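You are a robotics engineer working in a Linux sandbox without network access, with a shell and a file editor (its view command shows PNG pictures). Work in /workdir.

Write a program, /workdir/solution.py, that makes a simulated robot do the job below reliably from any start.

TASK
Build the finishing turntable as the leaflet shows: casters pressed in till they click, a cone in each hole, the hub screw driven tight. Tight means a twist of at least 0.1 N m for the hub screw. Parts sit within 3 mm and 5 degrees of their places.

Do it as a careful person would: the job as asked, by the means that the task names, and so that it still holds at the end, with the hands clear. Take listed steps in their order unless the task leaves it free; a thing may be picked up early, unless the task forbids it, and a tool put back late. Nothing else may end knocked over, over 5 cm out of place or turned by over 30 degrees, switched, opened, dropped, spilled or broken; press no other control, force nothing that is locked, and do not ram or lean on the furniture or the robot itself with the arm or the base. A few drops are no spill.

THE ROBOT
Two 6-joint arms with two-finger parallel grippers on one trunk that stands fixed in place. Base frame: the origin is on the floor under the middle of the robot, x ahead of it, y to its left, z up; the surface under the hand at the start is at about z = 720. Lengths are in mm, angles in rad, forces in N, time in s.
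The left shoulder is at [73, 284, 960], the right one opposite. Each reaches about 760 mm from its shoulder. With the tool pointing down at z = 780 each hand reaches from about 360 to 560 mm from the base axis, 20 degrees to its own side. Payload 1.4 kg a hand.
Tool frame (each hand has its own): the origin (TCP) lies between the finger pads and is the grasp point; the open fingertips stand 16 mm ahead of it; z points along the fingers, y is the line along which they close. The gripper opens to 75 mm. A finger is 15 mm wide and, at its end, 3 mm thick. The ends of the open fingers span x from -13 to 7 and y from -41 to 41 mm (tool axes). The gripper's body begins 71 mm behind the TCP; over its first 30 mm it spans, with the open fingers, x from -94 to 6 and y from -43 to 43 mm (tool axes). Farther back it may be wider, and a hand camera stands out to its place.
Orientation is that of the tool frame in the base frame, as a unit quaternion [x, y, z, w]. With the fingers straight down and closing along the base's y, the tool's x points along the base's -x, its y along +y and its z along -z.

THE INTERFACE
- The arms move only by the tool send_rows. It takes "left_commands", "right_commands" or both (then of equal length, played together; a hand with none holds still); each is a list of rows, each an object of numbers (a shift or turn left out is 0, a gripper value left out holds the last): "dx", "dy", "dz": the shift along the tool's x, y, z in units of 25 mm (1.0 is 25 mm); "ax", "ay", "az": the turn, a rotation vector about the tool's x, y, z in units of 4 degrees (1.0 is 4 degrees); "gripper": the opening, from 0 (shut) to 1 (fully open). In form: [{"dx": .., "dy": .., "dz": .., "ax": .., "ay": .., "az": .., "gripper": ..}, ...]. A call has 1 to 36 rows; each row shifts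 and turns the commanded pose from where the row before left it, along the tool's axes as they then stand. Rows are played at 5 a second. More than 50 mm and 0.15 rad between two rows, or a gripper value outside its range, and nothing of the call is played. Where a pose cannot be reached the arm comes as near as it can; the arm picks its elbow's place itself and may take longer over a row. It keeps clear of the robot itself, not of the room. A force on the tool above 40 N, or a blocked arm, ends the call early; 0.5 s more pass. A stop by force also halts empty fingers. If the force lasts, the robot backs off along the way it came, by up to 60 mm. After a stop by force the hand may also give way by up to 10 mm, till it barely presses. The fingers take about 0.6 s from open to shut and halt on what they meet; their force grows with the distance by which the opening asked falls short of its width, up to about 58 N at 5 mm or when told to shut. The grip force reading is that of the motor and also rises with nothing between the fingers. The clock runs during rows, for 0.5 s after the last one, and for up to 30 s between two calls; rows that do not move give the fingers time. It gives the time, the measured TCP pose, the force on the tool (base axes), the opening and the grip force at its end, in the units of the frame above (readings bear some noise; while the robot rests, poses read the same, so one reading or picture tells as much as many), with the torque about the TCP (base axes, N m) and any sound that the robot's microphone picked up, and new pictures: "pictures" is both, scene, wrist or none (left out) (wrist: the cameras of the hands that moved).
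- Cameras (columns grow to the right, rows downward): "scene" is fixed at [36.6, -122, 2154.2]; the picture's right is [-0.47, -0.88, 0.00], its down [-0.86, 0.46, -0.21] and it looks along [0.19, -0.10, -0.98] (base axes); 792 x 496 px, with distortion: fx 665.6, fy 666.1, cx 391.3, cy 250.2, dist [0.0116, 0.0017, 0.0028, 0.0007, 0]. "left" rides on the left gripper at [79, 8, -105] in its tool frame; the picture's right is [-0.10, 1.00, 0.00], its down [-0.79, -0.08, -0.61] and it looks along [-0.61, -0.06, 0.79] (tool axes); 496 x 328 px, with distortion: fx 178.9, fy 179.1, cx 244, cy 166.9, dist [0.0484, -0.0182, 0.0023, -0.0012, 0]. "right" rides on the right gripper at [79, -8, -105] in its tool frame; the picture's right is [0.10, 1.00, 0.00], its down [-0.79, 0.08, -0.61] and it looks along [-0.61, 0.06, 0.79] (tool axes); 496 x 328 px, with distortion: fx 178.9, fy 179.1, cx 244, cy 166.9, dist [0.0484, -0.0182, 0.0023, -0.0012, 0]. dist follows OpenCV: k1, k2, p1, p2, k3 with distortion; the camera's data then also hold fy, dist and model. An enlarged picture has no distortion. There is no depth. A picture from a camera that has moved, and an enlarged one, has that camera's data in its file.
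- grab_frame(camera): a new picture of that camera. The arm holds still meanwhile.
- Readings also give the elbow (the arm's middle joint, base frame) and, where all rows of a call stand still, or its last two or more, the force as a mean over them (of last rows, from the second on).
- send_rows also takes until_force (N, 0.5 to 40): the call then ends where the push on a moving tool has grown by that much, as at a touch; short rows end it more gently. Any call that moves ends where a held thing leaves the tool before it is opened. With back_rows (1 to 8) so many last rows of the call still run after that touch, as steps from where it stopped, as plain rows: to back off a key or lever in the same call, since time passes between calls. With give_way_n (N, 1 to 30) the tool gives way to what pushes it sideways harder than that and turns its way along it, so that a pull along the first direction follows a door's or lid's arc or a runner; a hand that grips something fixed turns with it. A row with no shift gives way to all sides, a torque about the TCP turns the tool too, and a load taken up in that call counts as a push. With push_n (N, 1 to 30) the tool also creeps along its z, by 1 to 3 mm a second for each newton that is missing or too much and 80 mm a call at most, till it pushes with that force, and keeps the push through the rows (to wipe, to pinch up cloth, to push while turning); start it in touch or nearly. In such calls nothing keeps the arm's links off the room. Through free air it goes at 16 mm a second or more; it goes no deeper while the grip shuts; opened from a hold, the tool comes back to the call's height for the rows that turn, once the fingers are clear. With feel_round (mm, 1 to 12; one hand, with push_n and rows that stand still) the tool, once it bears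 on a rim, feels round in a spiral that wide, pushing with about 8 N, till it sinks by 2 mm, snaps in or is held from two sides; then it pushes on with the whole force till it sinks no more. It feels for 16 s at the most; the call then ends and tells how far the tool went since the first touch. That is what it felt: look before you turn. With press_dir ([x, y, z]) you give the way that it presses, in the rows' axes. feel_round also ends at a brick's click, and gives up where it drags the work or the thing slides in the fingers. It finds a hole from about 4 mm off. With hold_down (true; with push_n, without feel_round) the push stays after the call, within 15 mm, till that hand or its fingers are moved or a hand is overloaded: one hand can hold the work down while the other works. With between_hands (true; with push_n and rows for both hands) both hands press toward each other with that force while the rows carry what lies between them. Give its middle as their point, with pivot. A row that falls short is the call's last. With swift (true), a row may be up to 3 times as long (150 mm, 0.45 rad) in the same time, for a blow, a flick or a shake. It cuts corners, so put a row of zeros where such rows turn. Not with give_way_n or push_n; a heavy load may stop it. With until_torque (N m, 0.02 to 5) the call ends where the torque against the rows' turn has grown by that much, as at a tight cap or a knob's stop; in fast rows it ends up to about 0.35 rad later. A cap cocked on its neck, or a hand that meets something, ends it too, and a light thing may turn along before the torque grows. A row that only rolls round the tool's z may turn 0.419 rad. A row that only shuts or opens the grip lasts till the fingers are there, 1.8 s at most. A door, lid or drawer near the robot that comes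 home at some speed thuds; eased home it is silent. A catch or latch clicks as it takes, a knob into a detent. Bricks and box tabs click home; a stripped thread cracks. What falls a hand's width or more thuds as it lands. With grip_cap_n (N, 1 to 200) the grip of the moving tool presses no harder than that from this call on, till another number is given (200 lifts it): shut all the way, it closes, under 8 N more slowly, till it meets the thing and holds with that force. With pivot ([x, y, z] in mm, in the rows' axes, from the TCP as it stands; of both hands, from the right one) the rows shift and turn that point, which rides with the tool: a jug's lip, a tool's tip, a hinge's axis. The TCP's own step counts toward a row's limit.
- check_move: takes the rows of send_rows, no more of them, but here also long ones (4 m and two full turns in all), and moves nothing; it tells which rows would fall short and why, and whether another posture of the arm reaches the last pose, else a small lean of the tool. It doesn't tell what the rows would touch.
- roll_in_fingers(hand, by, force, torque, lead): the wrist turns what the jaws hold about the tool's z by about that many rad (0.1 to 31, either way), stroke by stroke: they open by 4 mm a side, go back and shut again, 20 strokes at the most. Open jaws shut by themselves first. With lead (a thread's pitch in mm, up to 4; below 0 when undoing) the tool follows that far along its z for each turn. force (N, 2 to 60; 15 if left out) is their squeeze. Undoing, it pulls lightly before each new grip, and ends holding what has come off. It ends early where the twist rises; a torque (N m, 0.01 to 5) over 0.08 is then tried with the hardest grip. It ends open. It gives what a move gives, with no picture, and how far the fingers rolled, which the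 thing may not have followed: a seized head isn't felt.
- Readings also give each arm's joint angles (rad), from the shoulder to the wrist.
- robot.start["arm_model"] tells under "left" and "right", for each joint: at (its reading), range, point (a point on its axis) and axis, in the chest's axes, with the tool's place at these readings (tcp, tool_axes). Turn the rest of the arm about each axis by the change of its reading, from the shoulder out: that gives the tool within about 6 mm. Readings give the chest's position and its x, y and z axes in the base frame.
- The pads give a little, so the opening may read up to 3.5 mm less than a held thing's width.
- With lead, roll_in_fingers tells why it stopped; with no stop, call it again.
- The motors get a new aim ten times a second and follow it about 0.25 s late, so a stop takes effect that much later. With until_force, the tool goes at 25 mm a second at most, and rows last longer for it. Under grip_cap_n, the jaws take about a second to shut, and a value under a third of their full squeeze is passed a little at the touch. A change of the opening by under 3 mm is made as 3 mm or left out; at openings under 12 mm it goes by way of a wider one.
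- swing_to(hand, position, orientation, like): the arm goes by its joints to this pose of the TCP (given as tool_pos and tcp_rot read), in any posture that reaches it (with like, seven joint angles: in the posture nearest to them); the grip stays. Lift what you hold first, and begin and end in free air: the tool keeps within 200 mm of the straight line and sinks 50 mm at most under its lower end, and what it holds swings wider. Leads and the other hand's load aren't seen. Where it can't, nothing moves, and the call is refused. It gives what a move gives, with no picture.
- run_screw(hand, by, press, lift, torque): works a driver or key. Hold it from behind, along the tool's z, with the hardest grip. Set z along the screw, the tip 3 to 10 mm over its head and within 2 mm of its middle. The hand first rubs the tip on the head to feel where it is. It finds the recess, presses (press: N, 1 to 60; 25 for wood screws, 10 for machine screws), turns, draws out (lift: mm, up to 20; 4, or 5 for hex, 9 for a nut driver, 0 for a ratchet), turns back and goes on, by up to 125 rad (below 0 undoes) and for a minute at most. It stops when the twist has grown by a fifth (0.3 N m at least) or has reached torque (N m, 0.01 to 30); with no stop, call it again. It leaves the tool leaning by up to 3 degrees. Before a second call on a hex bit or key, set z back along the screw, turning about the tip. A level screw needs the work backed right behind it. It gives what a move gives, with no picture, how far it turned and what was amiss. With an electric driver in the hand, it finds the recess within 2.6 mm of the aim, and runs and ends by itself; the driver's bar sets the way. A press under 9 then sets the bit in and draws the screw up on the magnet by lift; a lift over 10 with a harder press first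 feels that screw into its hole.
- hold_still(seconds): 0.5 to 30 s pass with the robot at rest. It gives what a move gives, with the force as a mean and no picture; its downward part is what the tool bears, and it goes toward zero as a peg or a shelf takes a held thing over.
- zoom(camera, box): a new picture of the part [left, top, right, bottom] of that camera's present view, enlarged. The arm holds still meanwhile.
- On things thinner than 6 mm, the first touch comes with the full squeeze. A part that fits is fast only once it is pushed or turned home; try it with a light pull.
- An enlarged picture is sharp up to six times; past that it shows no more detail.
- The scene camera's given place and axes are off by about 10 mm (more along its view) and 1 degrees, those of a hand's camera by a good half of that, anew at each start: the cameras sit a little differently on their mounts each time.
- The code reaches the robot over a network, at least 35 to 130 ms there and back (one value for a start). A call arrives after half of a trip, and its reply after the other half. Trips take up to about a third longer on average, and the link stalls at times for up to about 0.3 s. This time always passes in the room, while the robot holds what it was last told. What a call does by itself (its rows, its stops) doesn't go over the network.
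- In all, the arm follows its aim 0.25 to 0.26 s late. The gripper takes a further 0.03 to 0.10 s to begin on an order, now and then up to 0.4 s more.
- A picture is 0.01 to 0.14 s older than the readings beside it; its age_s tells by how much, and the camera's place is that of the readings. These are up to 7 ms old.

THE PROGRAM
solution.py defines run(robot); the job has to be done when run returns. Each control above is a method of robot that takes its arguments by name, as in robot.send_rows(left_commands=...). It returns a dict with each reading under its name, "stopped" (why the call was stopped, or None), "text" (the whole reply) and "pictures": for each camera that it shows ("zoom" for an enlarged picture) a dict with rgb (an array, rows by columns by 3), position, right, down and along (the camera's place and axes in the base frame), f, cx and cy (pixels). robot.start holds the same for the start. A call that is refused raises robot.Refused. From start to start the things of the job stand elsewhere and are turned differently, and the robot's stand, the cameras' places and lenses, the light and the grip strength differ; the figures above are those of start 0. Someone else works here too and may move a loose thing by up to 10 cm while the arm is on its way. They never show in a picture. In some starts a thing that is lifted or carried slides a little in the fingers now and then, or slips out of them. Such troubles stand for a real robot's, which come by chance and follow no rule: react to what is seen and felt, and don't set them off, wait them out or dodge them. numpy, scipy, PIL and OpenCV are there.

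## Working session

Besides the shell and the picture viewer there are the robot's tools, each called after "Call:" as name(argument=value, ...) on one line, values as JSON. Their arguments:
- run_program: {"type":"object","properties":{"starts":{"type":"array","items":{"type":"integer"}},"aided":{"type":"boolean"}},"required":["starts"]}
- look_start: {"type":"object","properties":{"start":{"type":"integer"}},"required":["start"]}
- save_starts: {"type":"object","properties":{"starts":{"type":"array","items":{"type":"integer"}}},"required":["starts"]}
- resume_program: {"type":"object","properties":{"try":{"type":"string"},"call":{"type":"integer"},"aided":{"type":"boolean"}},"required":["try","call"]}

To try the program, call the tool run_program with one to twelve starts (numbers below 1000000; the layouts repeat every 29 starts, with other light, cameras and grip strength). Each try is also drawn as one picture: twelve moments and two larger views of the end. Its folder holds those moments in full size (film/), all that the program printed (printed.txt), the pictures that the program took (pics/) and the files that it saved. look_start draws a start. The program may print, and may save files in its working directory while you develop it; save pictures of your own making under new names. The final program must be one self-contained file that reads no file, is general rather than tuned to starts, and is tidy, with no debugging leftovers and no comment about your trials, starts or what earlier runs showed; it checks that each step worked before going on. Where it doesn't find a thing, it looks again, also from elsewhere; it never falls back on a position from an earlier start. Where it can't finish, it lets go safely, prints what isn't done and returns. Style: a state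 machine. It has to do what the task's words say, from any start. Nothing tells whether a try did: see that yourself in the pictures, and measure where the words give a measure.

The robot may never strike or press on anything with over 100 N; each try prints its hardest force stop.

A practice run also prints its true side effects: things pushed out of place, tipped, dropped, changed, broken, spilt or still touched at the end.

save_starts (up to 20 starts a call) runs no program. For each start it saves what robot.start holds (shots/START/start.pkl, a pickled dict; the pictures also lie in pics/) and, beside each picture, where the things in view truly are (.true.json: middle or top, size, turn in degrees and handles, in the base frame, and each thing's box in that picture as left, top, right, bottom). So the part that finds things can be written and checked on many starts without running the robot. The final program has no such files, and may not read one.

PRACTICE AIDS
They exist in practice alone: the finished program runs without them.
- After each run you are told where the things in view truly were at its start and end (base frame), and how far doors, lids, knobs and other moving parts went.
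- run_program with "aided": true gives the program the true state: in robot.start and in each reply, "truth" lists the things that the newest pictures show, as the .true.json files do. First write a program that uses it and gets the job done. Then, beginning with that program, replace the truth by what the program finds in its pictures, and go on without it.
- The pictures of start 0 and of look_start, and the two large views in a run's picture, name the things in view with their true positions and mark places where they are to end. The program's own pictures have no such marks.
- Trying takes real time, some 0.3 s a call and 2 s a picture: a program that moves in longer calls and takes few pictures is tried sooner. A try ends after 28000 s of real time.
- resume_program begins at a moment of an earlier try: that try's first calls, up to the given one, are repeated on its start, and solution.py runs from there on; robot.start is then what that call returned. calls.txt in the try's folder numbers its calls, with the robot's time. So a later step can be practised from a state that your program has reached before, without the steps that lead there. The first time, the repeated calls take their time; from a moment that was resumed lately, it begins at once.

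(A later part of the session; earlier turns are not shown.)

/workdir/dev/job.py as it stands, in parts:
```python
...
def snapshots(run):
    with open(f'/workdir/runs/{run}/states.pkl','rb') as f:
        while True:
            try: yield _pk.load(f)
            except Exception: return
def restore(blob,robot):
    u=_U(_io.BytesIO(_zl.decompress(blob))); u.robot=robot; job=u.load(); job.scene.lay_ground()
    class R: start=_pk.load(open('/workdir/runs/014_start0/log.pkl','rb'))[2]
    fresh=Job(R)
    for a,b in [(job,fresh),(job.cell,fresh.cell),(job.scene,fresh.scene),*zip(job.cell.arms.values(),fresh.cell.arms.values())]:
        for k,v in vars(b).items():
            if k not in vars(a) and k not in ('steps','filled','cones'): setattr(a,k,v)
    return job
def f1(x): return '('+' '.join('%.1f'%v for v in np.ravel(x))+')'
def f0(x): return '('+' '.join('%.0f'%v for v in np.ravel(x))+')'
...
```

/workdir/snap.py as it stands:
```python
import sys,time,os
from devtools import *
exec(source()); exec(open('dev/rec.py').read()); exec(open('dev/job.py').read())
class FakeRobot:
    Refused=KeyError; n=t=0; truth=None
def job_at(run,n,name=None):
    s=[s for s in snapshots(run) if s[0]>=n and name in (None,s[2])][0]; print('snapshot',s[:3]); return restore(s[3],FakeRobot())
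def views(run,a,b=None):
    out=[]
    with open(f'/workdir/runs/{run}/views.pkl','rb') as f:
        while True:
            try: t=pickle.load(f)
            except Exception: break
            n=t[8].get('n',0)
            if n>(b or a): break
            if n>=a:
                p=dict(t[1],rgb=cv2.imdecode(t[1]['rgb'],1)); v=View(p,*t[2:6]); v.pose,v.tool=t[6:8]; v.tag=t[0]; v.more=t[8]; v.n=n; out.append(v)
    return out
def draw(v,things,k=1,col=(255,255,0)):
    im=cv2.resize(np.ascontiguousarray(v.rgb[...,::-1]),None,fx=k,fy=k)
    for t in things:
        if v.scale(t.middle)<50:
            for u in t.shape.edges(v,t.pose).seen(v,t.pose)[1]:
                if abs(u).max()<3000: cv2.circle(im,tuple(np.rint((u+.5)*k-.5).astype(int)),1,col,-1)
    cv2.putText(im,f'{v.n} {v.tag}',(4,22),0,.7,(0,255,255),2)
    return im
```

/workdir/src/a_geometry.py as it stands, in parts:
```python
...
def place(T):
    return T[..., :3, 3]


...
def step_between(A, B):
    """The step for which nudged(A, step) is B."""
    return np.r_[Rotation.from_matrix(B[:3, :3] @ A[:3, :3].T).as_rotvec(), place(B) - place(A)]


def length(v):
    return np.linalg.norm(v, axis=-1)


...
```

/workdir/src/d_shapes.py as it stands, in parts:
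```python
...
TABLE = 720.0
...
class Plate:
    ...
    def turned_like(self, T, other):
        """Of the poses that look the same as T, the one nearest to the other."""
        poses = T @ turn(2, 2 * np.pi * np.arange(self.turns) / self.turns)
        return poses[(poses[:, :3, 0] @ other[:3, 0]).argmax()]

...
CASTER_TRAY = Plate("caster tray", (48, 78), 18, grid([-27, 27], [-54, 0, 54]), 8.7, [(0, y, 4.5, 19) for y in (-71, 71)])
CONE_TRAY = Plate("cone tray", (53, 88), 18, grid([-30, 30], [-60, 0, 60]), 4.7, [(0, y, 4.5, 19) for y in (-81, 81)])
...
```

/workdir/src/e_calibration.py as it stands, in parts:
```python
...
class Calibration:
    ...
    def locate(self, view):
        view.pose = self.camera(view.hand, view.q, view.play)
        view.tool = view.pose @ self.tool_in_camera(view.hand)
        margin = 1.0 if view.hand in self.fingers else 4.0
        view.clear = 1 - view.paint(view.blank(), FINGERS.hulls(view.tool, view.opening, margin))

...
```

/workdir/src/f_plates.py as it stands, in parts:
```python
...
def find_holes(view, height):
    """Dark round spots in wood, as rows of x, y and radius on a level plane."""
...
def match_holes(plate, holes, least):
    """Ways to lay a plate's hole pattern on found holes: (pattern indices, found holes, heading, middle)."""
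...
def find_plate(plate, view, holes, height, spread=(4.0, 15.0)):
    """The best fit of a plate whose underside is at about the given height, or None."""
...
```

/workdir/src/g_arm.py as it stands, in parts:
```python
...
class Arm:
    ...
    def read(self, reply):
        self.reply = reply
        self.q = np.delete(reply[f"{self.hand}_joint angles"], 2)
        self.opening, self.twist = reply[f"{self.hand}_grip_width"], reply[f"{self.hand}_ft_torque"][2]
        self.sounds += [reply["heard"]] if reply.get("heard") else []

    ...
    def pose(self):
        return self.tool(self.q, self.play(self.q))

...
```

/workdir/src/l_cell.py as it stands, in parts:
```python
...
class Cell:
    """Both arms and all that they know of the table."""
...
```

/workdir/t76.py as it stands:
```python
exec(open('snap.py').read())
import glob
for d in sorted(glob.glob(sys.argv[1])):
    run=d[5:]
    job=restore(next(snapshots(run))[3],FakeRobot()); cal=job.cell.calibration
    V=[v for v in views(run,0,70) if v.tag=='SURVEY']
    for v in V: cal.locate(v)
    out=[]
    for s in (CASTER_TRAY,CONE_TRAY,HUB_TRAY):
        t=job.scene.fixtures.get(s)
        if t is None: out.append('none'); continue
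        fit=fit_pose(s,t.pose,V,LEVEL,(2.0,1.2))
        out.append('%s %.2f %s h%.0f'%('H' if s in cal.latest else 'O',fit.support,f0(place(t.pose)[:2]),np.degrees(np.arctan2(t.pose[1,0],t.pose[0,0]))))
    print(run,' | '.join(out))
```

```bash
cd /workdir; cat src/d_shapes.py
```

```text
# ---------------------------------------------------------------- shapes of the kit and the hand

TABLE = 720.0


def box_distance(points, low, high):
    outside = np.maximum(np.asarray(low) - points, points - np.asarray(high))
    return length(np.maximum(outside, 0)) + np.minimum(outside.max(-1), 0)


def pillar_distance(points, x, y, radius, low, high):
    flat = np.stack([np.hypot(points[..., 0] - x, points[..., 1] - y), points[..., 2]], -1)
    return box_distance(flat, (-1e3, low), (radius, high))


class Plate:
    """A flat wooden part with holes; its origin is the middle of its underside.
    Pillars and screw heads on it are given as x, y, radius and height of the top."""

    def __init__(self, name, half, thickness, holes, hole_radius, pillars=()):
        self.name, self.half, self.thickness, self.pillars = name, half, thickness, pillars
        self.holes, self.hole_radius = np.array(holes, float).reshape(-1, 2), hole_radius
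        self.turns = 6 if len(half) == 1 else 2
        if len(half) == 1:
            self.rim = ring(half[0], thickness, 40)
            self.outline = Edges.circle(half[0], thickness, 90, contrast=-1)
        else:
            self.rim = np.array([[a * half[0], b * half[1], thickness] for a, b in ((1, 1), (-1, 1), (-1, -1), (1, -1))])
            self.outline = Edges.join([Edges.line(a, b, unit((a + b) * [1, 1, 0]), 20, -1)
                                       for a, b in zip(self.rim, np.roll(self.rim, -1, 0))])
        self.all_edges = Edges.join([self.outline] + [Edges.circle(hole_radius, thickness, 16, hole, 1)
                                                      for hole in self.holes])
        self.extent, self.middle = length(self.rim).max() + 10, np.array([[0, 0, thickness / 2]])
        self.spheres = np.c_[ring(half[0] - thickness / 2, thickness / 2, 36), np.full(36, thickness / 2)]

    def hole(self, index):
        return np.r_[self.holes[index], self.thickness]

    def turned_like(self, T, other):
        """Of the poses that look the same as T, the one nearest to the other."""
        poses = T @ turn(2, 2 * np.pi * np.arange(self.turns) / self.turns)
        return poses[(poses[:, :3, 0] @ other[:3, 0]).argmax()]

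    def edges(self, view, T):
        return self.all_edges

    def hulls(self, T):
        pillars = [np.r_[ring(radius, self.thickness, 12, (x, y)), ring(radius, top, 12, (x, y))]
                   for x, y, radius, top in self.pillars]
        return [carry(T, points) for points in [np.r_[self.rim, self.rim * [1, 1, 0]]] + pillars]

    def emboss(self, ground, T):
        FINE.fill(ground, carry(T, self.rim * [*1 - 2.5 / np.resize(self.half, 2), 1]), T[2, 3] + self.thickness)
        for hole in self.holes:
            FINE.fill(ground, carry(T, ring(self.hole_radius + 1.2, 0, 16, hole)), T[2, 3])
        for x, y, radius, top in self.pillars:
            FINE.fill(ground, carry(T, ring(radius - 1.2, 0, 16, (x, y))), T[2, 3] + top)

    def distance(self, points):
        if len(self.half) == 1:
            nearest = pillar_distance(points, 0, 0, self.half[0], 0, self.thickness)
        else:
            nearest = box_distance(points, self.rim[2] * [1, 1, 0], self.rim[0])
        for x, y, radius, top in self.pillars:
            nearest = np.minimum(nearest, pillar_distance(points, x, y, radius, 0, top))
        return nearest


class Block(Plate):
    """A plate so thick that its sides show."""

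    def edges(self, view, T):
        return Edges.box(self.rim[2] * [1, 1, 0], self.rim[0], carry(inverse(T), view.eye[None])[0], outline_only=True)


class Hole:
    """The dark mouth of a hole; its origin is in the middle."""

    middle = np.zeros((1, 3))

    def __init__(self, radius):
        self.rim = Edges.circle(radius, 0, 40, contrast=1)

    def edges(self, view, T):
        return self.rim


class Solid:
    """A turned part; its origin is the middle of its lower end.

    The profile is a closed outline of radius and height, anticlockwise. Rests are the tilts at
    which it lies still on a flat top, and odd rests the unlikely ones among them. Metal shows its
    colour only where it mirrors the room above."""

    def __init__(self, name, profile, colour, rests, odd_rests=(), metal=False, bore=0.0):
        self.name, self.colour, self.rests, self.odd_rests, self.metal = name, colour, rests, odd_rests, metal
        self.profile = np.array(profile, float)
        self.radius, self.height = self.profile.max(0)
        self.extent = length(self.profile).max()
        self.middle = np.array([[0, 0, self.height / 2]])
        self.stretches = [(a, b) for a, b in zip(self.profile, np.roll(self.profile, -1, 0)) if a[0] + b[0] > 0]
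        corners = np.r_[self.profile, [[0, 0], [0, self.height]]]
        self.outer = cv2.convexHull(corners.astype(np.float32))[:, 0].astype(float)
        self.faces = unit((np.roll(self.outer, -1, 0) - self.outer)[:, ::-1] * [1, -1])
        self.hull = np.concatenate([ring(r, z, 16) for r, z in self.outer if r > 0] + [[[0, 0, self.height]]])
        self.section = cv2.fillPoly(np.zeros((int(self.height * 8) + 17, int(self.radius * 8) + 9), np.uint8),
                                    [np.round(self.profile * 8 + [0, 8]).astype(np.int32)], 1)
        self.section = cv2.erode(self.section, np.ones((3, 3), np.uint8))
        self.spheres = np.c_[self.hull[::2], np.zeros(len(self.hull[::2]))]
        self._spread_probes(bore)

    def _spread_probes(self, bore):
        """Points all over the surface, with normal, area and colour; a bore counts as a dark lid."""
        spacing = np.sqrt(self.radius * (self.radius + self.height)) / 5
        ends = [z for r, z in self.profile if r == bore]
        skins = [(a, b, self.colour) for a, b in self.stretches if max(a[0], b[0]) > bore]
        if bore:
            skins += [(np.array([0, min(ends)]), np.array([bore, min(ends)]), DARK),
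                      (np.array([bore, max(ends)]), np.array([0, max(ends)]), DARK)]
        probes = []
        for a, b, colour in skins:
            out, up = unit(b - a)[::-1] * [1, -1]
            count = int(np.ceil(length(b - a) / spacing))
            for r, z in a + (b - a) * ((np.arange(count) + 0.5) / count)[:, None]:
                around = max(int(2 * np.pi * r / spacing), 4)
                area = 2 * np.pi * r * length(b - a) / count / around
                probes.append(np.c_[ring(r, z, around), ring(out, up, around), np.tile([area, colour], (around, 1))])
        probes = np.concatenate(probes)
        self.points, self.normals, self.areas = probes[:, :3], probes[:, 3:6], probes[:, 6]
        self.colours = probes[:, 7].astype(int)
        self.skin = np.concatenate([self.points[self.colours != DARK]] + [ring(r, z, 16) for r, z in self.profile])
        self.bulk = (self.areas @ self.points / self.areas.sum())[None]
        directions = leaning(np.zeros(3), *grid(np.arange(0, 360, 15), np.arange(0, 181, 5)).T)[:, None, :3, 2]
        self.unhidden = ~self.hides(self.points + 0.3 * self.normals, directions).reshape(24, 37, -1)

    def hides(self, points, directions):
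        """Whether the part itself lies in the way from points on it along directions."""
        hidden = False
        for step in np.geomspace(0.6, 2 * self.extent, 22):
            way = points + step * directions
            row = np.clip(np.round(way[..., 2] * 8 + 8).astype(int), 0, self.section.shape[0] - 1)
            column = np.minimum(np.round(np.hypot(way[..., 0], way[..., 1]) * 8).astype(int), self.section.shape[1] - 1)
            hidden = hidden | (self.section[row, column] > 0)
        return hidden

    def areas_seen(self, eyes):
        """The probes' areas, or zero where the part hides them from the eyes (in its own axes)."""
        toward = unit(eyes - self.middle)
        heading, tilt = np.degrees([np.arctan2(toward[:, 1], toward[:, 0]), np.arccos(np.clip(toward[:, 2], -1, 1))])
        return self.areas * self.unhidden[np.rint(heading / 15).astype(int) % 24, np.rint(tilt / 5).astype(int)]

    def edges(self, view, T):
        eye = carry(inverse(T), view.eye[None])[0]
        parts = [Edges.circle(r, z, int(np.clip(3 * r, 12, 40))) for r, z in self.profile if r > 2]
        for a, b in self.stretches:
            out, up = unit(b - a)[::-1] * [1, -1]
            cosine = (a[0] - (eye[2] - a[1]) * up / max(out, 0.01)) / max(length(eye[:2]), 1e-6)
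            if out > 0.2 and length(b - a) > 1.5 and abs(cosine) < 1:
                for side in (-1, 1):
                    around = turn(2, np.arctan2(eye[1], eye[0]) + side * np.arccos(cosine))
                    start, end, normal = carry(around, np.array([(a[0], 0, a[1]), (b[0], 0, b[1]), (out, 0, up)]))
                    parts.append(Edges.line(start, end, normal, int(length(b - a) / 1.6) + 1))
        edges = Edges.join(parts)
        return edges[~self.hides(edges.points, unit(eye - edges.points))]

    def hulls(self, T):
        return [carry(T, self.hull)]

    def distance(self, points):
        flat = np.stack([length(points[..., :2]), points[..., 2]], -1)
        sides = self.faces[:, 0] > -0.5
        return (flat @ self.faces[sides].T - (self.faces * self.outer).sum(1)[sides]).max(-1)


class Rod(Solid):
    """A turned part that is told by its lengthwise edges alone."""

    def edges(self, view, T):
        edges = super().edges(view, T)
        return edges[abs(edges.tangents[:, 2]) > 0.9]


class Driver:
    """The electric driver; its origin is the tip of its bit, and its grip pads face along y."""

    name = "driver"
    BODY = np.array([[-20.0, -19.7, 114.0], [20.0, 19.7, 244.0]])
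    BAR = np.array([[-28.0, -4.0, 98.0], [20.0, 4.0, 106.0]])
    SHAFT_RADIUS, COLLAR, REST = 3.4, (14.0, 87.0), TABLE + 6
    APPROACH, DRAW = 75.0, 78.0
    extent, middle = 245.0, np.array([[0, 0, 120.0]])
    spheres = np.r_[grid([0], [0], np.arange(3.4, 87, 8), [SHAFT_RADIUS]), grid([0], [0], [110, 140, 170, 200, 225], [29])]

    def edges(self, view, T):
        eye = carry(inverse(T), view.eye[None])[0]
        body = Edges.box(*self.BODY, eye, outline_only=True)
        body.points[:, :2] *= 1 - 0.05 * abs(np.sin(2 * np.arctan2(eye[1], eye[0])))
        bar = Edges.box(self.BAR[0], self.BAR[1] * [-0.8, 1, 1], eye, outline_only=True)
        return Edges.join([body[body.points[:, 2] < 235], bar[bar.points[:, 0] < -16.1]])

    def emboss(self, ground, T):
        FINE.fill(ground, carry(T, ring(self.COLLAR[0], 0, 12)), T[2, 3] + self.BODY[1, 2])

    def hulls(self, T):
        collar = np.r_[ring(self.COLLAR[0], self.COLLAR[1], 12), ring(self.COLLAR[0], self.BODY[0, 2], 12)]
        shaft = np.r_[ring(self.SHAFT_RADIUS, 0, 8), ring(self.SHAFT_RADIUS, self.COLLAR[1], 8)]
        return [carry(T, points) for points in (grid(*self.BODY.T), grid(*self.BAR.T), collar, shaft)]

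    def distance(self, points):
        return np.minimum.reduce([box_distance(points, *self.BODY), box_distance(points, *self.BAR),
                                  pillar_distance(points, 0, 0, self.COLLAR[0], 0, self.BODY[0, 2])])


class Fingers:
    """The gripper in its tool frame. Each section of a finger is z, least x, greatest x, thickness."""

    TIP = 16.0
    SECTIONS = np.array([[16, -7.5, 5.5, 3], [-11, -26, 6.5, 7], [-35, -47, 7.5, 17], [-52, -94, 8, 23], [-71, -94, 9, 27]])
    BODY = np.array([[x, y, z] for x in (-97, 8) for y in (-66, 66) for z in (-71, -100)], float)
    INNER_EDGE = ((3.5, 16.0), (-5.8, 16.0), (-19.0, -1.5), (-29.0, -13.0))
    OUTER_EDGE = ((2.3, 14.0), (6.3, -10.0), (13.4, -28.0))

    def edges(self, view, T):
        parts = []
        for side in (-1, 1):
            face = side * view.opening / 2
            ridge = [(6.5, face + side * thickness, z) for thickness, z in self.OUTER_EDGE]
            parts += [Edges.line(a, b, (0, side, 0), 10) for a, b in zip(ridge, ridge[1:])]
            parts.append(Edges.line((5, face + 0.4 * side, self.TIP), (5, face + 1.8 * side, self.TIP), (1, 0, 1), 4))
            if view.opening / 2 > side * carry(inverse(T), view.eye[None])[0, 1] + 6:
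                inner = [(x, face, z) for x, z in self.INNER_EDGE]
                parts += [Edges.line(a, b, (0, -side, 0), 7) for a, b in zip(inner, inner[1:])]
        return Edges.join(parts)

    def spheres(self, opening):
        """The whole hand as rows of x, y, z and radius."""
        balls = []
        for z in (14.5, 10.5, 6.5, 2, -3, -8, -14, -21, -30, -42, -58):
            low, high, thickness = (np.interp(-z, -self.SECTIONS[:, 0], self.SECTIONS[:, k]) for k in (1, 2, 3))
            across = np.linspace(low + thickness / 2, high - thickness / 2, 4)
            balls.append(grid(across, np.array([-0.5, 0.5]) * (opening + thickness), [z], [thickness / 2]))
        heels = grid([-92], np.outer([-1, 1], opening / 2 + np.array([2, 21])).ravel(), [-54], [2])
        return np.concatenate(balls + [heels, grid([-82, -57, -32, -7], [-50, -25, 0, 25, 50], [-86], [16]),
                                       grid([-44], [0], [-120, -155, -190], [40]),
                                       grid([10, 35, 60], [0], [-125], [15]), [[86, 0, -114, 18]]])

    def hulls(self, T, opening, margin=1.0):
        pieces = [self.BODY]
        for side in (-1, 1):
            corners = [[[x, side * (opening / 2 + y), z + margin] for x in (low - margin, high + margin)
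                        for y in (-margin, thickness + margin)] for z, low, high, thickness in self.SECTIONS]
            pieces += [np.array(a + b) for a, b in zip(corners, corners[1:])]
        return [carry(T, piece) for piece in pieces]


class Balls:
    """Spheres given as rows of x, y, z and radius."""

    def __init__(self, spheres):
        self.spheres, self.middle = spheres, spheres[:, :3].mean(0)[None]
        self.extent = (length(spheres[:, :3] - self.middle) + spheres[:, 3]).max()

    def distance(self, points):
        return np.minimum.reduce([length(points - ball[:3]) - ball[3] for ball in self.spheres])


FINGERS, DRIVER = Fingers(), Driver()
BASE = Plate("base", (86, 86), 21, ring(64, 0, 6)[:, :2], 8.0, [(0, 0, 6, 67)])
PLATTER = Plate("platter", (92,), 12, ring(70, 0, 6)[:, :2], 4.0, [(0, 0, 22, 28)])
PLATTER_RIM = Plate("platter's rim", PLATTER.half, PLATTER.thickness, (), 0)
CASTER_TRAY = Plate("caster tray", (48, 78), 18, grid([-27, 27], [-54, 0, 54]), 8.7, [(0, y, 4.5, 19) for y in (-71, 71)])
CONE_TRAY = Plate("cone tray", (53, 88), 18, grid([-30, 30], [-60, 0, 60]), 4.7, [(0, y, 4.5, 19) for y in (-81, 81)])
HUB_TRAY = Plate("hub tray", (28, 85), 18, [(0, -60)], 3.5, [(0, 56, 5.5, 30), (0, -78, 4.5, 19), (0, 78, 4.5, 19)])
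BLOCK = Block("driver block", (35, 52.5), 70, [(0, 0)], 4.5)

CONE = Solid("cone", [(0, 0), (2.9, 0), (3.9, 1), (3.9, 8), (14, 8), (14, 17.8), (1, 45.6), (0, 46)], YELLOW, (0, 38, 115))
CASTER = Solid("caster", [(0, 0), (6.7, 0), (7.9, 1.2), (7.9, 10), (11, 10), (11, 19), (10, 20), (6.2, 20), (4.5, 22.4),
                          (2, 23.7), (0, 24)], STEEL, (0, 72), (90, 155, 180), metal=True)
SLEEVE = Solid("sleeve", [(7.2, 0), (9, 0), (10, 1), (10, 45), (9, 46), (7.2, 46), (6.2, 45), (6.2, 1)],
               YELLOW, (0, 90), metal=True, bore=6.2)
WASHER = Solid("washer", [(3.3, 3.6), (10.2, 3.6), (10.2, 0.8), (11, 0), (17, 0), (17, 8), (16, 9), (4.1, 9), (3.3, 8.2)],
               BLACK, (0, 90, 180), metal=True, bore=3.3)
SCREW = Solid("screw", [(0, 0), (2.9, 0), (2.9, 16), (5.4, 16), (5.4, 18.5), (4, 20), (0, 20)], STEEL, (81, 180), metal=True)
HEAD = Solid("screw head", [(0, 13), (2.9, 13), *SCREW.profile[2:]], STEEL, ())
BIT = Solid("bit", [(0, 0), (0.8, 0), (2.8, 8.5), (2.8, 24.5), (3.4, 25), (3.4, 86), (8.5, 86), (14.3, 94), (14.3, 113), (0, 113)], STEEL, ())
SHAFT = Rod("shaft", BIT.profile, STEEL, ())


def handled(shape, width, grips, stages, weight):
    """Tell how a part is handled: its width (mm) between the fingers, the heights on its axis at which they
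    take it, the tilts at which it may be set down on the table, and its weight (N)."""
    shape.width, shape.grips, shape.stages, shape.weight = width, grips, stages, weight


handled(CONE, 28, [15], (0, 41, 115), 0.1)
handled(CASTER, 22, [17], (0, 72, 100), 0.3)
handled(SLEEVE, 20, [36], (0, 90), 0.7)
handled(WASHER, 34, [6, 3], (0, 12, 90, 95, 180), 0.1)
handled(SCREW, 10.8, [17.5], (81,), 0.05)
handled(PLATTER, 44, [19.5], (0,), 2.0)
handled(DRIVER, 43, range(150, 200, 8), (), 4.3)
KIT = {CASTER: 6, SLEEVE: 1, CONE: 6, WASHER: 1, SCREW: 1}
```

```bash
cd /workdir; cat > t77.py <<'E'
exec(open('snap.py').read())
for run in sys.argv[1:]:
    job=restore(next(snapshots(run))[3],FakeRobot()); cal=job.cell.calibration
    V=[v for v in views(run,0,70) if v.tag=='SURVEY']
    print(run)
    for v in V:
        cal.locate(v)
        holes=find_holes(v,TABLE+18)
        for plate in (CASTER_TRAY,CONE_TRAY):
            fit=find_plate(plate,v,holes,TABLE)
            if fit: print(' ',v.n,v.hand,plate.name,'sup %.2f sight %.2f'%(fit.support,fit.in_sight),f0(place(fit.pose)),'h%.0f'%np.degrees(np.arctan2(fit.pose[1,0],fit.pose[0,0])),[len(m[0]) for m in match_holes(plate,holes,4)])
E
python t77.py 035_start48 035_start50 033_start14 035_start39; cat src/c_view.py | sed -n 150,263p
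```

```text
035_start48
  16 left cone tray sup 0.94 sight 0.56 (534 -405 719) h-180 [4]
  23 right caster tray sup 0.64 sight 0.61 (393 -431 723) h90 [4, 4, 4]
  26 right cone tray sup 0.96 sight 1.00 (533 -404 720) h-0 [6, 4, 4]
  29 right cone tray sup 0.93 sight 0.51 (533 -405 719) h-0 [4, 4, 4]
  35 right cone tray sup 0.94 sight 1.00 (533 -405 719) h180 [6, 4, 4]
  38 right caster tray sup 0.94 sight 1.00 (367 -406 719) h180 [6, 4, 4]
  42 left cone tray sup 0.95 sight 0.94 (533 -404 719) h-0 [5, 4, 4]
  45 left cone tray sup 0.93 sight 1.00 (533 -404 720) h-0 [4, 4, 4]
  59 right cone tray sup 0.95 sight 0.78 (533 -404 720) h180 [5, 5, 4]
035_start50
  24 right caster tray sup 0.98 sight 0.75 (355 -304 720) h-180 [5, 4, 4]
  26 right cone tray sup 0.62 sight 0.61 (551 -333 722) h90 [4, 4, 4]
  30 right cone tray sup 0.94 sight 0.86 (521 -303 720) h-180 [6, 4, 4]
  32 right cone tray sup 0.84 sight 0.69 (523 -302 719) h0 [5, 4, 4]
  35 right cone tray sup 0.93 sight 1.00 (521 -304 720) h-180 [6, 4, 4]
  38 right caster tray sup 0.92 sight 1.00 (356 -304 719) h-180 [6, 4, 4]
  51 left caster tray sup 0.83 sight 1.00 (356 -304 719) h0 [5, 4, 4]
  57 right cone tray sup 0.94 sight 0.85 (521 -302 720) h-180 [6, 4, 4]
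033_start14
  16 left cone tray sup 0.91 sight 0.89 (466 -199 721) h0 [6, 4, 4]
  19 left caster tray sup 0.83 sight 0.64 (298 -199 720) h-180 [5, 4, 4]
  24 right caster tray sup 0.97 sight 1.00 (298 -202 719) h-180 [6, 4, 4]
  27 right cone tray sup 0.96 sight 1.00 (465 -200 721) h-180 [6, 4, 4]
  35 right cone tray sup 0.89 sight 1.00 (465 -199 720) h-180 [6, 4, 4]
  38 right caster tray sup 0.95 sight 0.73 (300 -202 720) h-180 [4, 4, 4]
  46 left cone tray sup 0.86 sight 0.60 (464 -197 721) h-180 [5, 4, 4]
  48 left caster tray sup 0.86 sight 1.00 (301 -198 720) h0 [4]
035_start39
  24 right caster tray sup 0.97 sight 0.69 (352 -306 720) h-0 [6, 4, 4]
  26 right cone tray sup 0.96 sight 0.62 (518 -306 721) h180 [4, 4, 4]
  30 right cone tray sup 0.95 sight 0.87 (518 -306 720) h-0 [6, 4, 4]
  32 right cone tray sup 0.85 sight 0.84 (518 -307 719) h180 [6, 4, 4]
  35 right cone tray sup 0.90 sight 1.00 (518 -306 720) h180 [6, 4, 4]
  38 right caster tray sup 0.89 sight 1.00 (353 -306 720) h-0 [6, 4, 4]
  42 left caster tray sup 0.83 sight 0.74 (353 -306 719) h-0 [6, 4, 4]
  42 left cone tray sup 0.90 sight 0.57 (516 -304 721) h180 [4, 4, 4]
  51 left cone tray sup 0.89 sight 0.91 (517 -302 722) h0 [4]
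  57 right cone tray sup 0.92 sight 0.74 (518 -305 720) h-0 [5, 4, 4]
        outward = ring(1.0, 0.0, count)
        return Edges(ring(radius, z, count, centre), outward[:, [1, 0, 2]] * [-1, 1, 0], outward, contrast)

    @staticmethod
    def line(a, b, outward, count, contrast=0.0):
        a, b = np.array(a, float), np.array(b, float)
        points = a + (b - a) * ((np.arange(count) + 0.5) / count)[:, None]
        return Edges(points, np.tile(unit(b - a), (count, 1)), np.tile(np.array(outward, float), (count, 1)), contrast)

    @staticmethod
    def box(low, high, eye, outline_only=False):
        """The edges of a box that are seen from the eye."""
        corners, parts = np.array([low, high], float), []
        for along, a, b in grid(range(3), range(2), range(2)):
            i, j = (along + 1) % 3, (along + 2) % 3
            ends, outward = corners.copy(), np.zeros(3)
            ends[:, [i, j]], outward[[i, j]] = (corners[a, i], corners[b, j]), (2 * a - 1, 2 * b - 1)
            faces = (outward * (eye - ends[0]) > 0).sum()
            if faces == 1 or faces == 2 and not outline_only:
                parts.append(Edges.line(*ends, outward, int(length(ends[1] - ends[0]) / 5) + 1))
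        return Edges.join(parts)

    def seen(self, view, T):
        """World points, their pixels and their outward normals in the picture."""
        world = carry(T, self.points)
        R = np.swapaxes(T[..., :3, :3], -1, -2)
        uv = view.project(world)
        along = unit(view.project(world + 0.1 * self.tangents @ R) - uv)
        normal = along[..., ::-1] * [1, -1]
        side = ((view.project(world + 0.1 * self.outward @ R) - uv) * normal).sum(-1)
        return world, uv, normal * np.where(side < 0, -1, 1)[..., None]


def edge_strength(inner, outer, contrast):
    """How much two neighbouring colours differ, relative to their brightness."""
    change = (outer - inner) / (outer + inner + 30.0)
    grey = change.mean(-1)
    tint = length(change - grey[..., None])
    return np.where(grey * contrast < 0, 0.15, 1.0) * np.sqrt(grey ** 2 + 1.5 * tint ** 2)


def find_edges(view, uv, normal, contrast, reach):
    """Search along the normals; gives the offset (px) and strength of the likeliest edge."""
    steps = np.arange(-np.ceil(reach) - 1.5, np.ceil(reach) + 1.6, 0.5)
    colours = sample(view.smooth, uv[:, None] + normal[:, None] * steps[:, None])
    strength = edge_strength(colours[:, :-4], colours[:, 4:], contrast[:, None])
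    slope = length(colours[:, 4:] - colours[:, :-4])
    offsets = steps[2:-2]
    peak = (slope[:, 1:-1] >= slope[:, :-2]) & (slope[:, 1:-1] >= slope[:, 2:])
    merit = peak * np.tanh(strength[:, 1:-1] / 0.15) * np.exp(-0.5 * (offsets[1:-1] / (0.7 * reach)) ** 2)
    best, rows = merit.argmax(1) + 1, np.arange(len(uv))
    before, at, after = slope[rows, best - 1], slope[rows, best], slope[rows, best + 1]
    fraction = np.clip(0.5 * (before - after) / np.minimum(before - 2 * at + after, -1e-6), -1, 1)
    return offsets[best] + 0.5 * fraction, strength[rows, best] * (merit.max(1) > 0)


def edge_score(edges, poses, view, gap_mm):
    """For each of many poses, how well the edges part different colours; hidden points count as fair."""
    world, uv, normal = edges.seen(view, poses)
    across = normal * np.maximum(gap_mm * view.scale(world), 1.0)[..., None]
    strength = edge_strength(sample(view.smooth, uv - across), sample(view.smooth, uv + across), edges.contrast)
    return np.where(view.open_at(uv), np.tanh(strength / 0.2), 0.3).mean(-1)


class Fit:
    """A fitted pose, the information (6 x 6) that the pictures gave, the share of the shape's edge
    points that were in sight, their number to a view, and the share of them that met an edge."""

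    def __init__(self, pose, information=np.zeros((6, 6)), in_sight=0.0, count=0, support=0.0):
        self.pose, self.information, self.in_sight, self.count, self.support = pose, information, in_sight, count, support


def spread_matrix(degrees, mm, axes=None):
    """Inverse covariance of a pose step with the given spreads, along the given axes."""
    weights = np.diag(1 / np.r_[np.radians(np.broadcast_to(degrees, 3)), np.broadcast_to(mm, 3)] ** 2)
    frame = np.kron(np.eye(2), np.eye(3) if axes is None else axes)
    return frame @ weights @ frame.T


def fit_pose(shape, start, views, prior, reaches=(3.0, 2.0, 1.2, 0.8), anchor=None):
    """Fit a shape's edges in the views, searching as far as the reaches (mm) in turn.
    The prior is an inverse covariance about the anchor pose (or the start)."""
    T, anchor = start, start if anchor is None else anchor
    for reach_mm in reaches:
        rows, gaps, weights, widths, shares = [], [], [], [], []
        for view in views:
            edges = shape.edges(view, T)
            world, uv, normal = edges.seen(view, T)
            keep = view.open_at(uv)
            shares.append(keep.mean())
            if keep.sum() < 5:
                continue
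            world, uv, normal = world[keep], uv[keep], normal[keep]
            scale = view.scale(world)
            reach = float(np.clip(reach_mm * np.median(scale), 1.5, 30))
            gap, strength = find_edges(view, uv, normal, edges.contrast[keep], reach)
            lateral = np.c_[normal, -(normal * (uv - view.centre)).sum(1) / view.focal]
            push = lateral @ view.pose[:3, :3].T * scale[:, None]
            noise = np.hypot(0.5, 0.15 * scale)
            rows.append(np.c_[np.cross(world - place(T), push), push] / noise[:, None])
            gaps.append(gap / noise)
            weights.append(np.tanh(strength / 0.07) ** 2)
            widths.append(np.maximum(0.35 * reach / noise, 1.0))
        if not rows:
            return Fit(T)
        J, gap, weight, width = (np.concatenate(v) for v in (rows, gaps, weights, widths))
        step, pull = np.zeros(6), step_between(T, anchor)
        for slack in (2.0, 1.4, 1.0, 1.0):
            trust = 0.3 * weight / (1 + ((gap - J @ step) / (width * slack)) ** 2) ** 2
            information = J.T @ (J * trust[:, None])
            step = np.linalg.solve(information + prior, J.T @ (trust * gap) + prior @ pull)
        T = nudged(T, step)
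    support = float(np.mean(weight * np.exp(-0.5 * ((gap - J @ step) / 1.3) ** 2)))
    return Fit(T, information, max(shares), len(gap) / len(rows), support)
```

```bash
cd /workdir; cat > t78.py <<'E'
exec(open('snap.py').read())
import glob
S={}
for d in sorted(glob.glob(sys.argv[1])):
    run=d[5:]
    job=restore(next(snapshots(run))[3],FakeRobot()); cal=job.cell.calibration
    V=[v for v in views(run,0,70) if v.tag=='SURVEY']
    F={}
    for v in V:
        cal.locate(v)
        holes=find_holes(v,TABLE+18)
        for plate in Cell.HOLED:
            fit=find_plate(plate,v,holes,TABLE)
            if fit: F.setdefault(plate,[]).append(fit)
    for plate,fits in F.items():
        best=max(fits,key=lambda f:f.support*f.in_sight)
        for f in fits:
            st=step_between(best.pose,plate.turned_like(f.pose,best.pose))
            ok=length(st[:3])<0.15 and length(st[3:])<12
            S.setdefault((plate.name,ok),[]).append(f.support)
            if not ok: print(run,plate.name,'%.2f %.2f'%(f.support,f.in_sight),f1(st*[57,57,57,1,1,1]),len(fits))
for k,v in S.items(): print(k,len(v),np.percentile(v,[0,2,10,50,100]).round(2))
E
python t78.py 'runs/033_*' > o1.txt & python t78.py 'runs/035_*' > o2.txt; wait; cat o1.txt o2.txt; python t76.py runs/033_start14
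```

```text
033_start1 cone tray 0.59 0.87 (-0.1 -0.1 -0.1 0.6 -60.5 0.5) 6
033_start4 cone tray 0.61 0.58 (-0.2 0.1 -89.5 -30.2 30.1 1.0) 8
('base', np.True_) 154 [0.85 0.86 0.89 0.93 0.98]
('platter', np.True_) 23 [0.57 0.58 0.6  0.94 0.98]
('caster tray', np.True_) 40 [0.76 0.76 0.82 0.91 0.98]
('cone tray', np.False_) 2 [0.59 0.59 0.6  0.6  0.61]
('cone tray', np.True_) 57 [0.78 0.83 0.85 0.91 0.98]
035_start36 base 0.90 0.60 (-3.9 -6.4 0.2 56.0 -33.2 53.8) 8
035_start36 base 0.94 0.76 (-4.0 -6.5 -0.0 54.6 -34.3 51.7) 8
035_start36 base 0.95 0.86 (-3.9 -6.7 0.1 55.6 -33.9 52.9) 8
035_start36 base 0.88 0.72 (-4.1 -6.6 0.1 55.2 -34.7 53.3) 8
035_start36 base 0.94 0.70 (-4.0 -6.4 0.1 55.0 -33.8 52.7) 8
035_start36 base 0.95 0.91 (-3.9 -6.8 0.2 55.6 -33.5 52.6) 8
035_start36 base 0.88 0.71 (-4.2 -6.6 0.2 54.6 -34.4 53.7) 8
035_start36 platter 0.63 0.63 (-4.8 -5.6 0.4 54.3 -30.9 42.4) 2
035_start48 caster tray 0.64 0.61 (1.7 -0.2 -89.4 25.5 -24.6 4.4) 2
035_start50 cone tray 0.62 0.61 (1.8 -0.9 -89.5 30.5 -28.8 2.1) 5
('base', np.True_) 132 [0.75 0.85 0.88 0.92 0.97]
('caster tray', np.True_) 40 [0.71 0.79 0.85 0.91 0.98]
('cone tray', np.True_) 62 [0.84 0.85 0.89 0.94 0.98]
('platter', np.True_) 16 [0.55 0.56 0.58 0.93 0.98]
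('base', np.False_) 7 [0.88 0.88 0.88 0.94 0.95]
('platter', np.False_) 1 [0.63 0.63 0.63 0.63 0.63]
('caster tray', np.False_) 1 [0.64 0.64 0.64 0.64 0.64]
('cone tray', np.False_) 1 [0.62 0.62 0.62 0.62 0.62]
033_start14 H 0.22 (325 -172) h90 | H 0.72 (465 -199) h0 | O 0.51 (270 250) h1
```

```bash
cd /workdir; awk '/^#/{n=substr($1,2)+0} n>=800' runs/035_start29/out.txt | cut -c1-140 | grep -v "^    pin" | tail -120
```

```text
    plate platter 0.67 sight 0.82 (0.1 0.6 1.1 1.8) #1058
    steer 1 (-0.1 2.1 1.3) -> (0.0 -0.1 -0.0) tilt 0.3 J3 1.82
    screw foot (311.4 -278.6 792.7) #1060
    peck depth -0.1 #1060
    held 0.64 (3.1 0.6 13.5) lean 39.1 0.4 h 16.1 w 9.4
    plate platter 0.69 sight 0.75 (-0.0 -0.3 0.1 -0.4) #1062
    touch corr (-0.0 0.0 -0.5) miss (3.8 5.2)
    plate platter 0.70 sight 0.80 (-0.2 -0.3 0.5 -0.0) #1064
    steer 5 (-0.2 1.5 1.7) -> (-1.0 0.3 1.4) tilt 0.2 J3 1.85
    screw foot (306.8 -282.8 789.3) #1071
    peck depth 6.1 #1073
    steer 3 (4.1 -1.5 4.1) -> (-1.6 0.7 -2.9) tilt 1.0 J3 1.85
    screw foot (306.0 -281.1 786.4) #1078
    steer 3 (6.2 -4.6 4.7) -> (-0.2 0.6 -1.1) tilt 0.3 J3 1.85
    screw foot (306.3 -281.7 786.0) #1083
    steer 3 (6.5 -3.0 4.6) -> (-1.7 0.6 -0.1) tilt 0.9 J3 1.85
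    screw foot (307.2 -282.8 786.1) #1088
    steer 3 (6.5 -3.7 4.2) -> (-0.3 -0.2 0.2) tilt 0.8 J3 1.85
    screw foot (306.3 -282.6 786.2) #1093
    steer 3 (5.0 -2.7 4.2) -> (0.1 0.8 0.9) tilt 0.2 J3 1.85
    screw foot (306.3 -283.5 786.6) #1098
    steer 3 (5.4 -0.5 3.6) -> (0.6 -0.2 0.6) tilt 0.5 J3 1.85
    screw foot (307.4 -282.0 785.9) #1103
    steer 3 (4.1 -3.5 4.4) -> (-4.0 1.9 -2.9) tilt 2.1 J3 1.85
    screw foot (311.4 -285.7 788.0) #1108
    started False 4.0 #1109
    plate platter 0.70 sight 0.80 (-0.1 0.1 -0.3 -0.0) #1111
    steer 3 (0.3 0.6 -0.3) -> (-0.3 0.1 -0.3) tilt 0.2 J3 1.85
    screw foot (305.7 -282.6 789.2) #1115
    peck depth 6.4 #1117
    steer 3 (4.1 -1.5 4.2) -> (-2.1 0.8 -1.4) tilt 1.0 J3 1.86
    screw foot (306.0 -280.7 786.3) #1122
    steer 3 (4.6 -4.2 4.2) -> (-2.6 1.0 -0.1) tilt 1.5 J3 1.86
    screw foot (306.6 -283.1 786.9) #1127
    steer 3 (5.7 -0.2 3.9) -> (-2.2 -0.2 -0.6) tilt 0.8 J3 1.86
    screw foot (307.0 -281.1 786.5) #1132
    steer 2 (6.5 -4.2 4.4) -> (0.6 -0.0 0.5) tilt 0.6 J3 1.86
    screw foot (307.3 -282.7 786.8) #1136
    steer 3 (4.4 -2.7 4.2) -> (0.9 -0.5 -0.2) tilt 0.5 J3 1.86
    screw foot (304.7 -281.6 786.4) #1141
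    steer 3 (6.9 -1.5 4.3) -> (2.5 0.2 1.0) tilt 0.9 J3 1.85
    screw foot (306.0 -281.2 786.1) #1146
    steer 3 (5.9 -3.8 4.4) -> (-3.8 1.5 -1.9) tilt 1.2 J3 1.85
    screw foot (310.3 -281.2 788.3) #1151
    started True 4.1 #1152
#1155 1883s cpu261 CHECK screw 1
    plate platter 0.74 sight 0.89 (0.2 -1.1 -0.3 0.2) #1157
    plate platter 0.72 sight 0.90 (0.1 -0.1 0.1 0.0) #1160
    seat True 1.1 mm 1.1 deg 0.64  (306 -284 793) 
#1161 1894s cpu261 CHOOSE  0
#1161 1894s cpu261 FETCH_DRIVER  0
    steer 4 (2.3 0.8 0.3) -> (0.1 -0.5 1.2)  J3 1.46
    grip 41.8
#1171 1913s cpu262 SEAT_BIT  0
    plate platter 0.81 sight 0.98 (-0.2 -1.2 -3.0 1.4) #1177
    bit 0.67 vs guess (3.6 0.2 3.2) miss (2.0 1.8 27.4) tilt 0.5
    steer 0 (-0.4 -0.3 0.2) -> (-0.4 -0.3 0.2) tilt 0.7 J3 2.25
    bit 0.66 vs guess (1.4 -0.6 0.4) miss (5.1 -1.5 5.7) tilt 0.7
    steer 2 (-1.5 0.9 0.3) -> (0.0 0.0 0.5) tilt 0.6 J3 2.26
    bit 0.56 vs guess (-1.7 0.2 -1.3) miss (1.7 -0.4 4.2) tilt 0.4
    bit 0.59 vs guess (0.5 -1.2 0.0) miss (-0.9 -0.3 -2.1) tilt 1.1
#1199 1973s cpu265 DRIVE  0
    HEARD click #1227
#1229 2015s cpu266 RETURN_DRIVER  0
    steer 2 (-1.5 -0.5 0.8) -> (-0.6 0.9 1.1) tilt 0.5 J3 1.21
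    bit 0.67 vs guess (3.5 0.8 1.5) miss (294.8 -127.3 -4.9) tilt 0.9
    bit on block, miss (3.6 -2.6 -5.7) #1237
    steer 2 (-1.8 -2.2 -3.4) -> (0.3 -0.3 -1.4) tilt 0.6 J3 1.23
    bit 0.55 vs guess (-0.8 -0.3 -1.7) miss (287.5 -127.3 -8.1) tilt 1.1
    bit on block, miss (-5.9 4.9 -7.3) #1244
    steer 1 (3.6 0.1 -0.1) -> (-0.7 -0.3 -2.3) tilt 1.2 J3 1.23
    bit 0.71 vs guess (3.4 1.0 0.7) miss (296.6 -127.2 -5.7) tilt 1.8
    bit on block, miss (4.8 -0.6 -5.8) #1250
    steer 5 (-2.2 2.4 1.3) -> (-1.5 0.6 1.7) tilt 0.6 J3 1.25
    steer 2 (3.4 -0.2 4.9) -> (-0.3 0.7 3.4) tilt 0.8 J3 1.25
    steer 1 (0.6 -2.6 2.3) -> (0.4 -0.5 2.1) tilt 0.4 J3 1.25
    steer 2 (-2.0 -2.4 -1.4) -> (-0.4 -0.5 0.3) tilt 0.3 J3 1.26
    steer 5 (-2.5 -0.1 1.3) -> (-0.3 -0.2 1.6) tilt 0.6 J3 1.26
    steer 5 (1.1 -4.3 1.7) -> (-1.4 -1.1 1.2) tilt 0.7 J3 1.27
    steer 3 (4.0 0.5 0.2) -> (0.7 0.0 -1.2) tilt 1.3 J3 1.27
    steer 5 (2.1 -1.4 -2.3) -> (-0.7 -2.4 -3.9) tilt 1.0 J3 1.18
    steer 2 (-3.1 3.1 1.4) -> (0.2 -0.6 3.8) tilt 1.3 J3 1.18
    steer 3 (-2.9 0.4 -1.8) -> (-0.3 -0.5 -0.7) tilt 0.5 J3 1.22
    steer 5 (-4.6 -0.4 1.5) -> (0.1 0.1 3.1) tilt 0.5 J3 1.26
    steer 2 (-3.6 0.6 0.8) -> (0.3 -0.7 3.4) tilt 0.5 J3 1.29
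    steer 4 (-4.7 -0.7 1.4) -> (-0.5 0.2 3.1) tilt 0.3 J3 1.30
    steer 4 (-1.1 -1.3 2.6) -> (-0.2 -0.1 3.0) tilt 0.7 J3 1.29
    steer 5 (0.0 -4.2 5.9) -> (1.7 -1.4 1.0) tilt 0.3 J3 1.28
    steer 0 (0.1 0.2 0.7) -> (0.1 0.2 0.7) tilt 0.6 J3 1.24
    steer 3 (4.0 1.3 4.3) -> (0.3 0.1 1.3) tilt 1.1 J3 1.23
    steer 1 (0.3 -1.3 0.1) -> (-0.7 -0.4 -1.5) tilt 0.6 J3 1.17
    steer 1 (-1.4 -1.8 -0.6) -> (-0.5 -0.8 -0.3) tilt 0.3 J3 1.13
    steer 3 (-2.5 4.3 4.0) -> (0.2 -0.1 1.3) tilt 0.7 J3 1.12
    steer 3 (-4.5 -0.1 -1.5) -> (0.3 -0.6 0.5) tilt 0.4 J3 1.17
    steer 2 (-5.3 -0.3 -0.2) -> (0.3 0.4 2.1) tilt 0.2 J3 1.22
    steer 5 (-6.0 -0.7 -0.6) -> (0.2 -0.6 2.0) tilt 0.3 J3 1.25
    steer 2 (-6.0 -1.5 -2.3) -> (0.0 -0.4 1.1) tilt 0.3 J3 1.27
    steer 3 (-4.8 -0.5 0.2) -> (-0.4 0.5 2.2) tilt 0.3 J3 1.31
    steer 2 (-5.4 -0.6 -0.3) -> (0.3 -0.1 2.4) tilt 0.4 J3 1.32
    steer 5 (-6.3 2.5 1.2) -> (-2.6 1.0 -4.1) tilt 0.9 J3 1.32
    steer 3 (1.8 -1.5 4.9) -> (-0.6 -0.5 3.3) tilt 0.3 J3 1.32
    steer 2 (-1.4 -2.0 -0.4) -> (0.4 0.9 -1.3) tilt 0.4 J3 1.27
    steer 2 (4.7 -1.3 4.8) -> (0.5 -0.2 2.5) tilt 0.4 J3 1.27
    steer 2 (-3.4 -0.8 -0.1) -> (-0.7 0.3 -0.0) tilt 0.3 J3 1.20
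    steer 1 (-1.0 -1.9 -0.0) -> (-0.4 1.1 0.1) tilt 0.4 J3 1.18
    steer 1 (1.6 4.4 2.7) -> (0.7 -0.1 3.6) tilt 0.7 J3 1.16
    steer 1 (-1.2 -2.1 -2.2) -> (0.9 0.4 -2.0) tilt 0.4 J3 1.13
RETURN_DRIVER: the bit didn't go into the block
#1439 2349s cpu269 RECOVER  0
STOPPED age 64
END t 2349 calls 1439 cpu 269 mem 343
END wall 64 min
END painting cone (316 -211 782)t0 (241 -306 782)t0 (251 -237 782)t0 (361 -323 782)t0 (296 -349 782)t0 (371 -254 782)t0
END ball caster (365 -255 743)t0 (358 -319 743)t0 (299 -344 743)t0 (314 -217 743)t0 (255 -242 743)t0 (248 -306 743)t0
END bronze sleeve (306 -280 764)t0
END hub washer (307 -280 788)t0
END hub screw 
END turntable platter (306 -280 769)t0
END turntable base (307 -281 753)t0
END []
```

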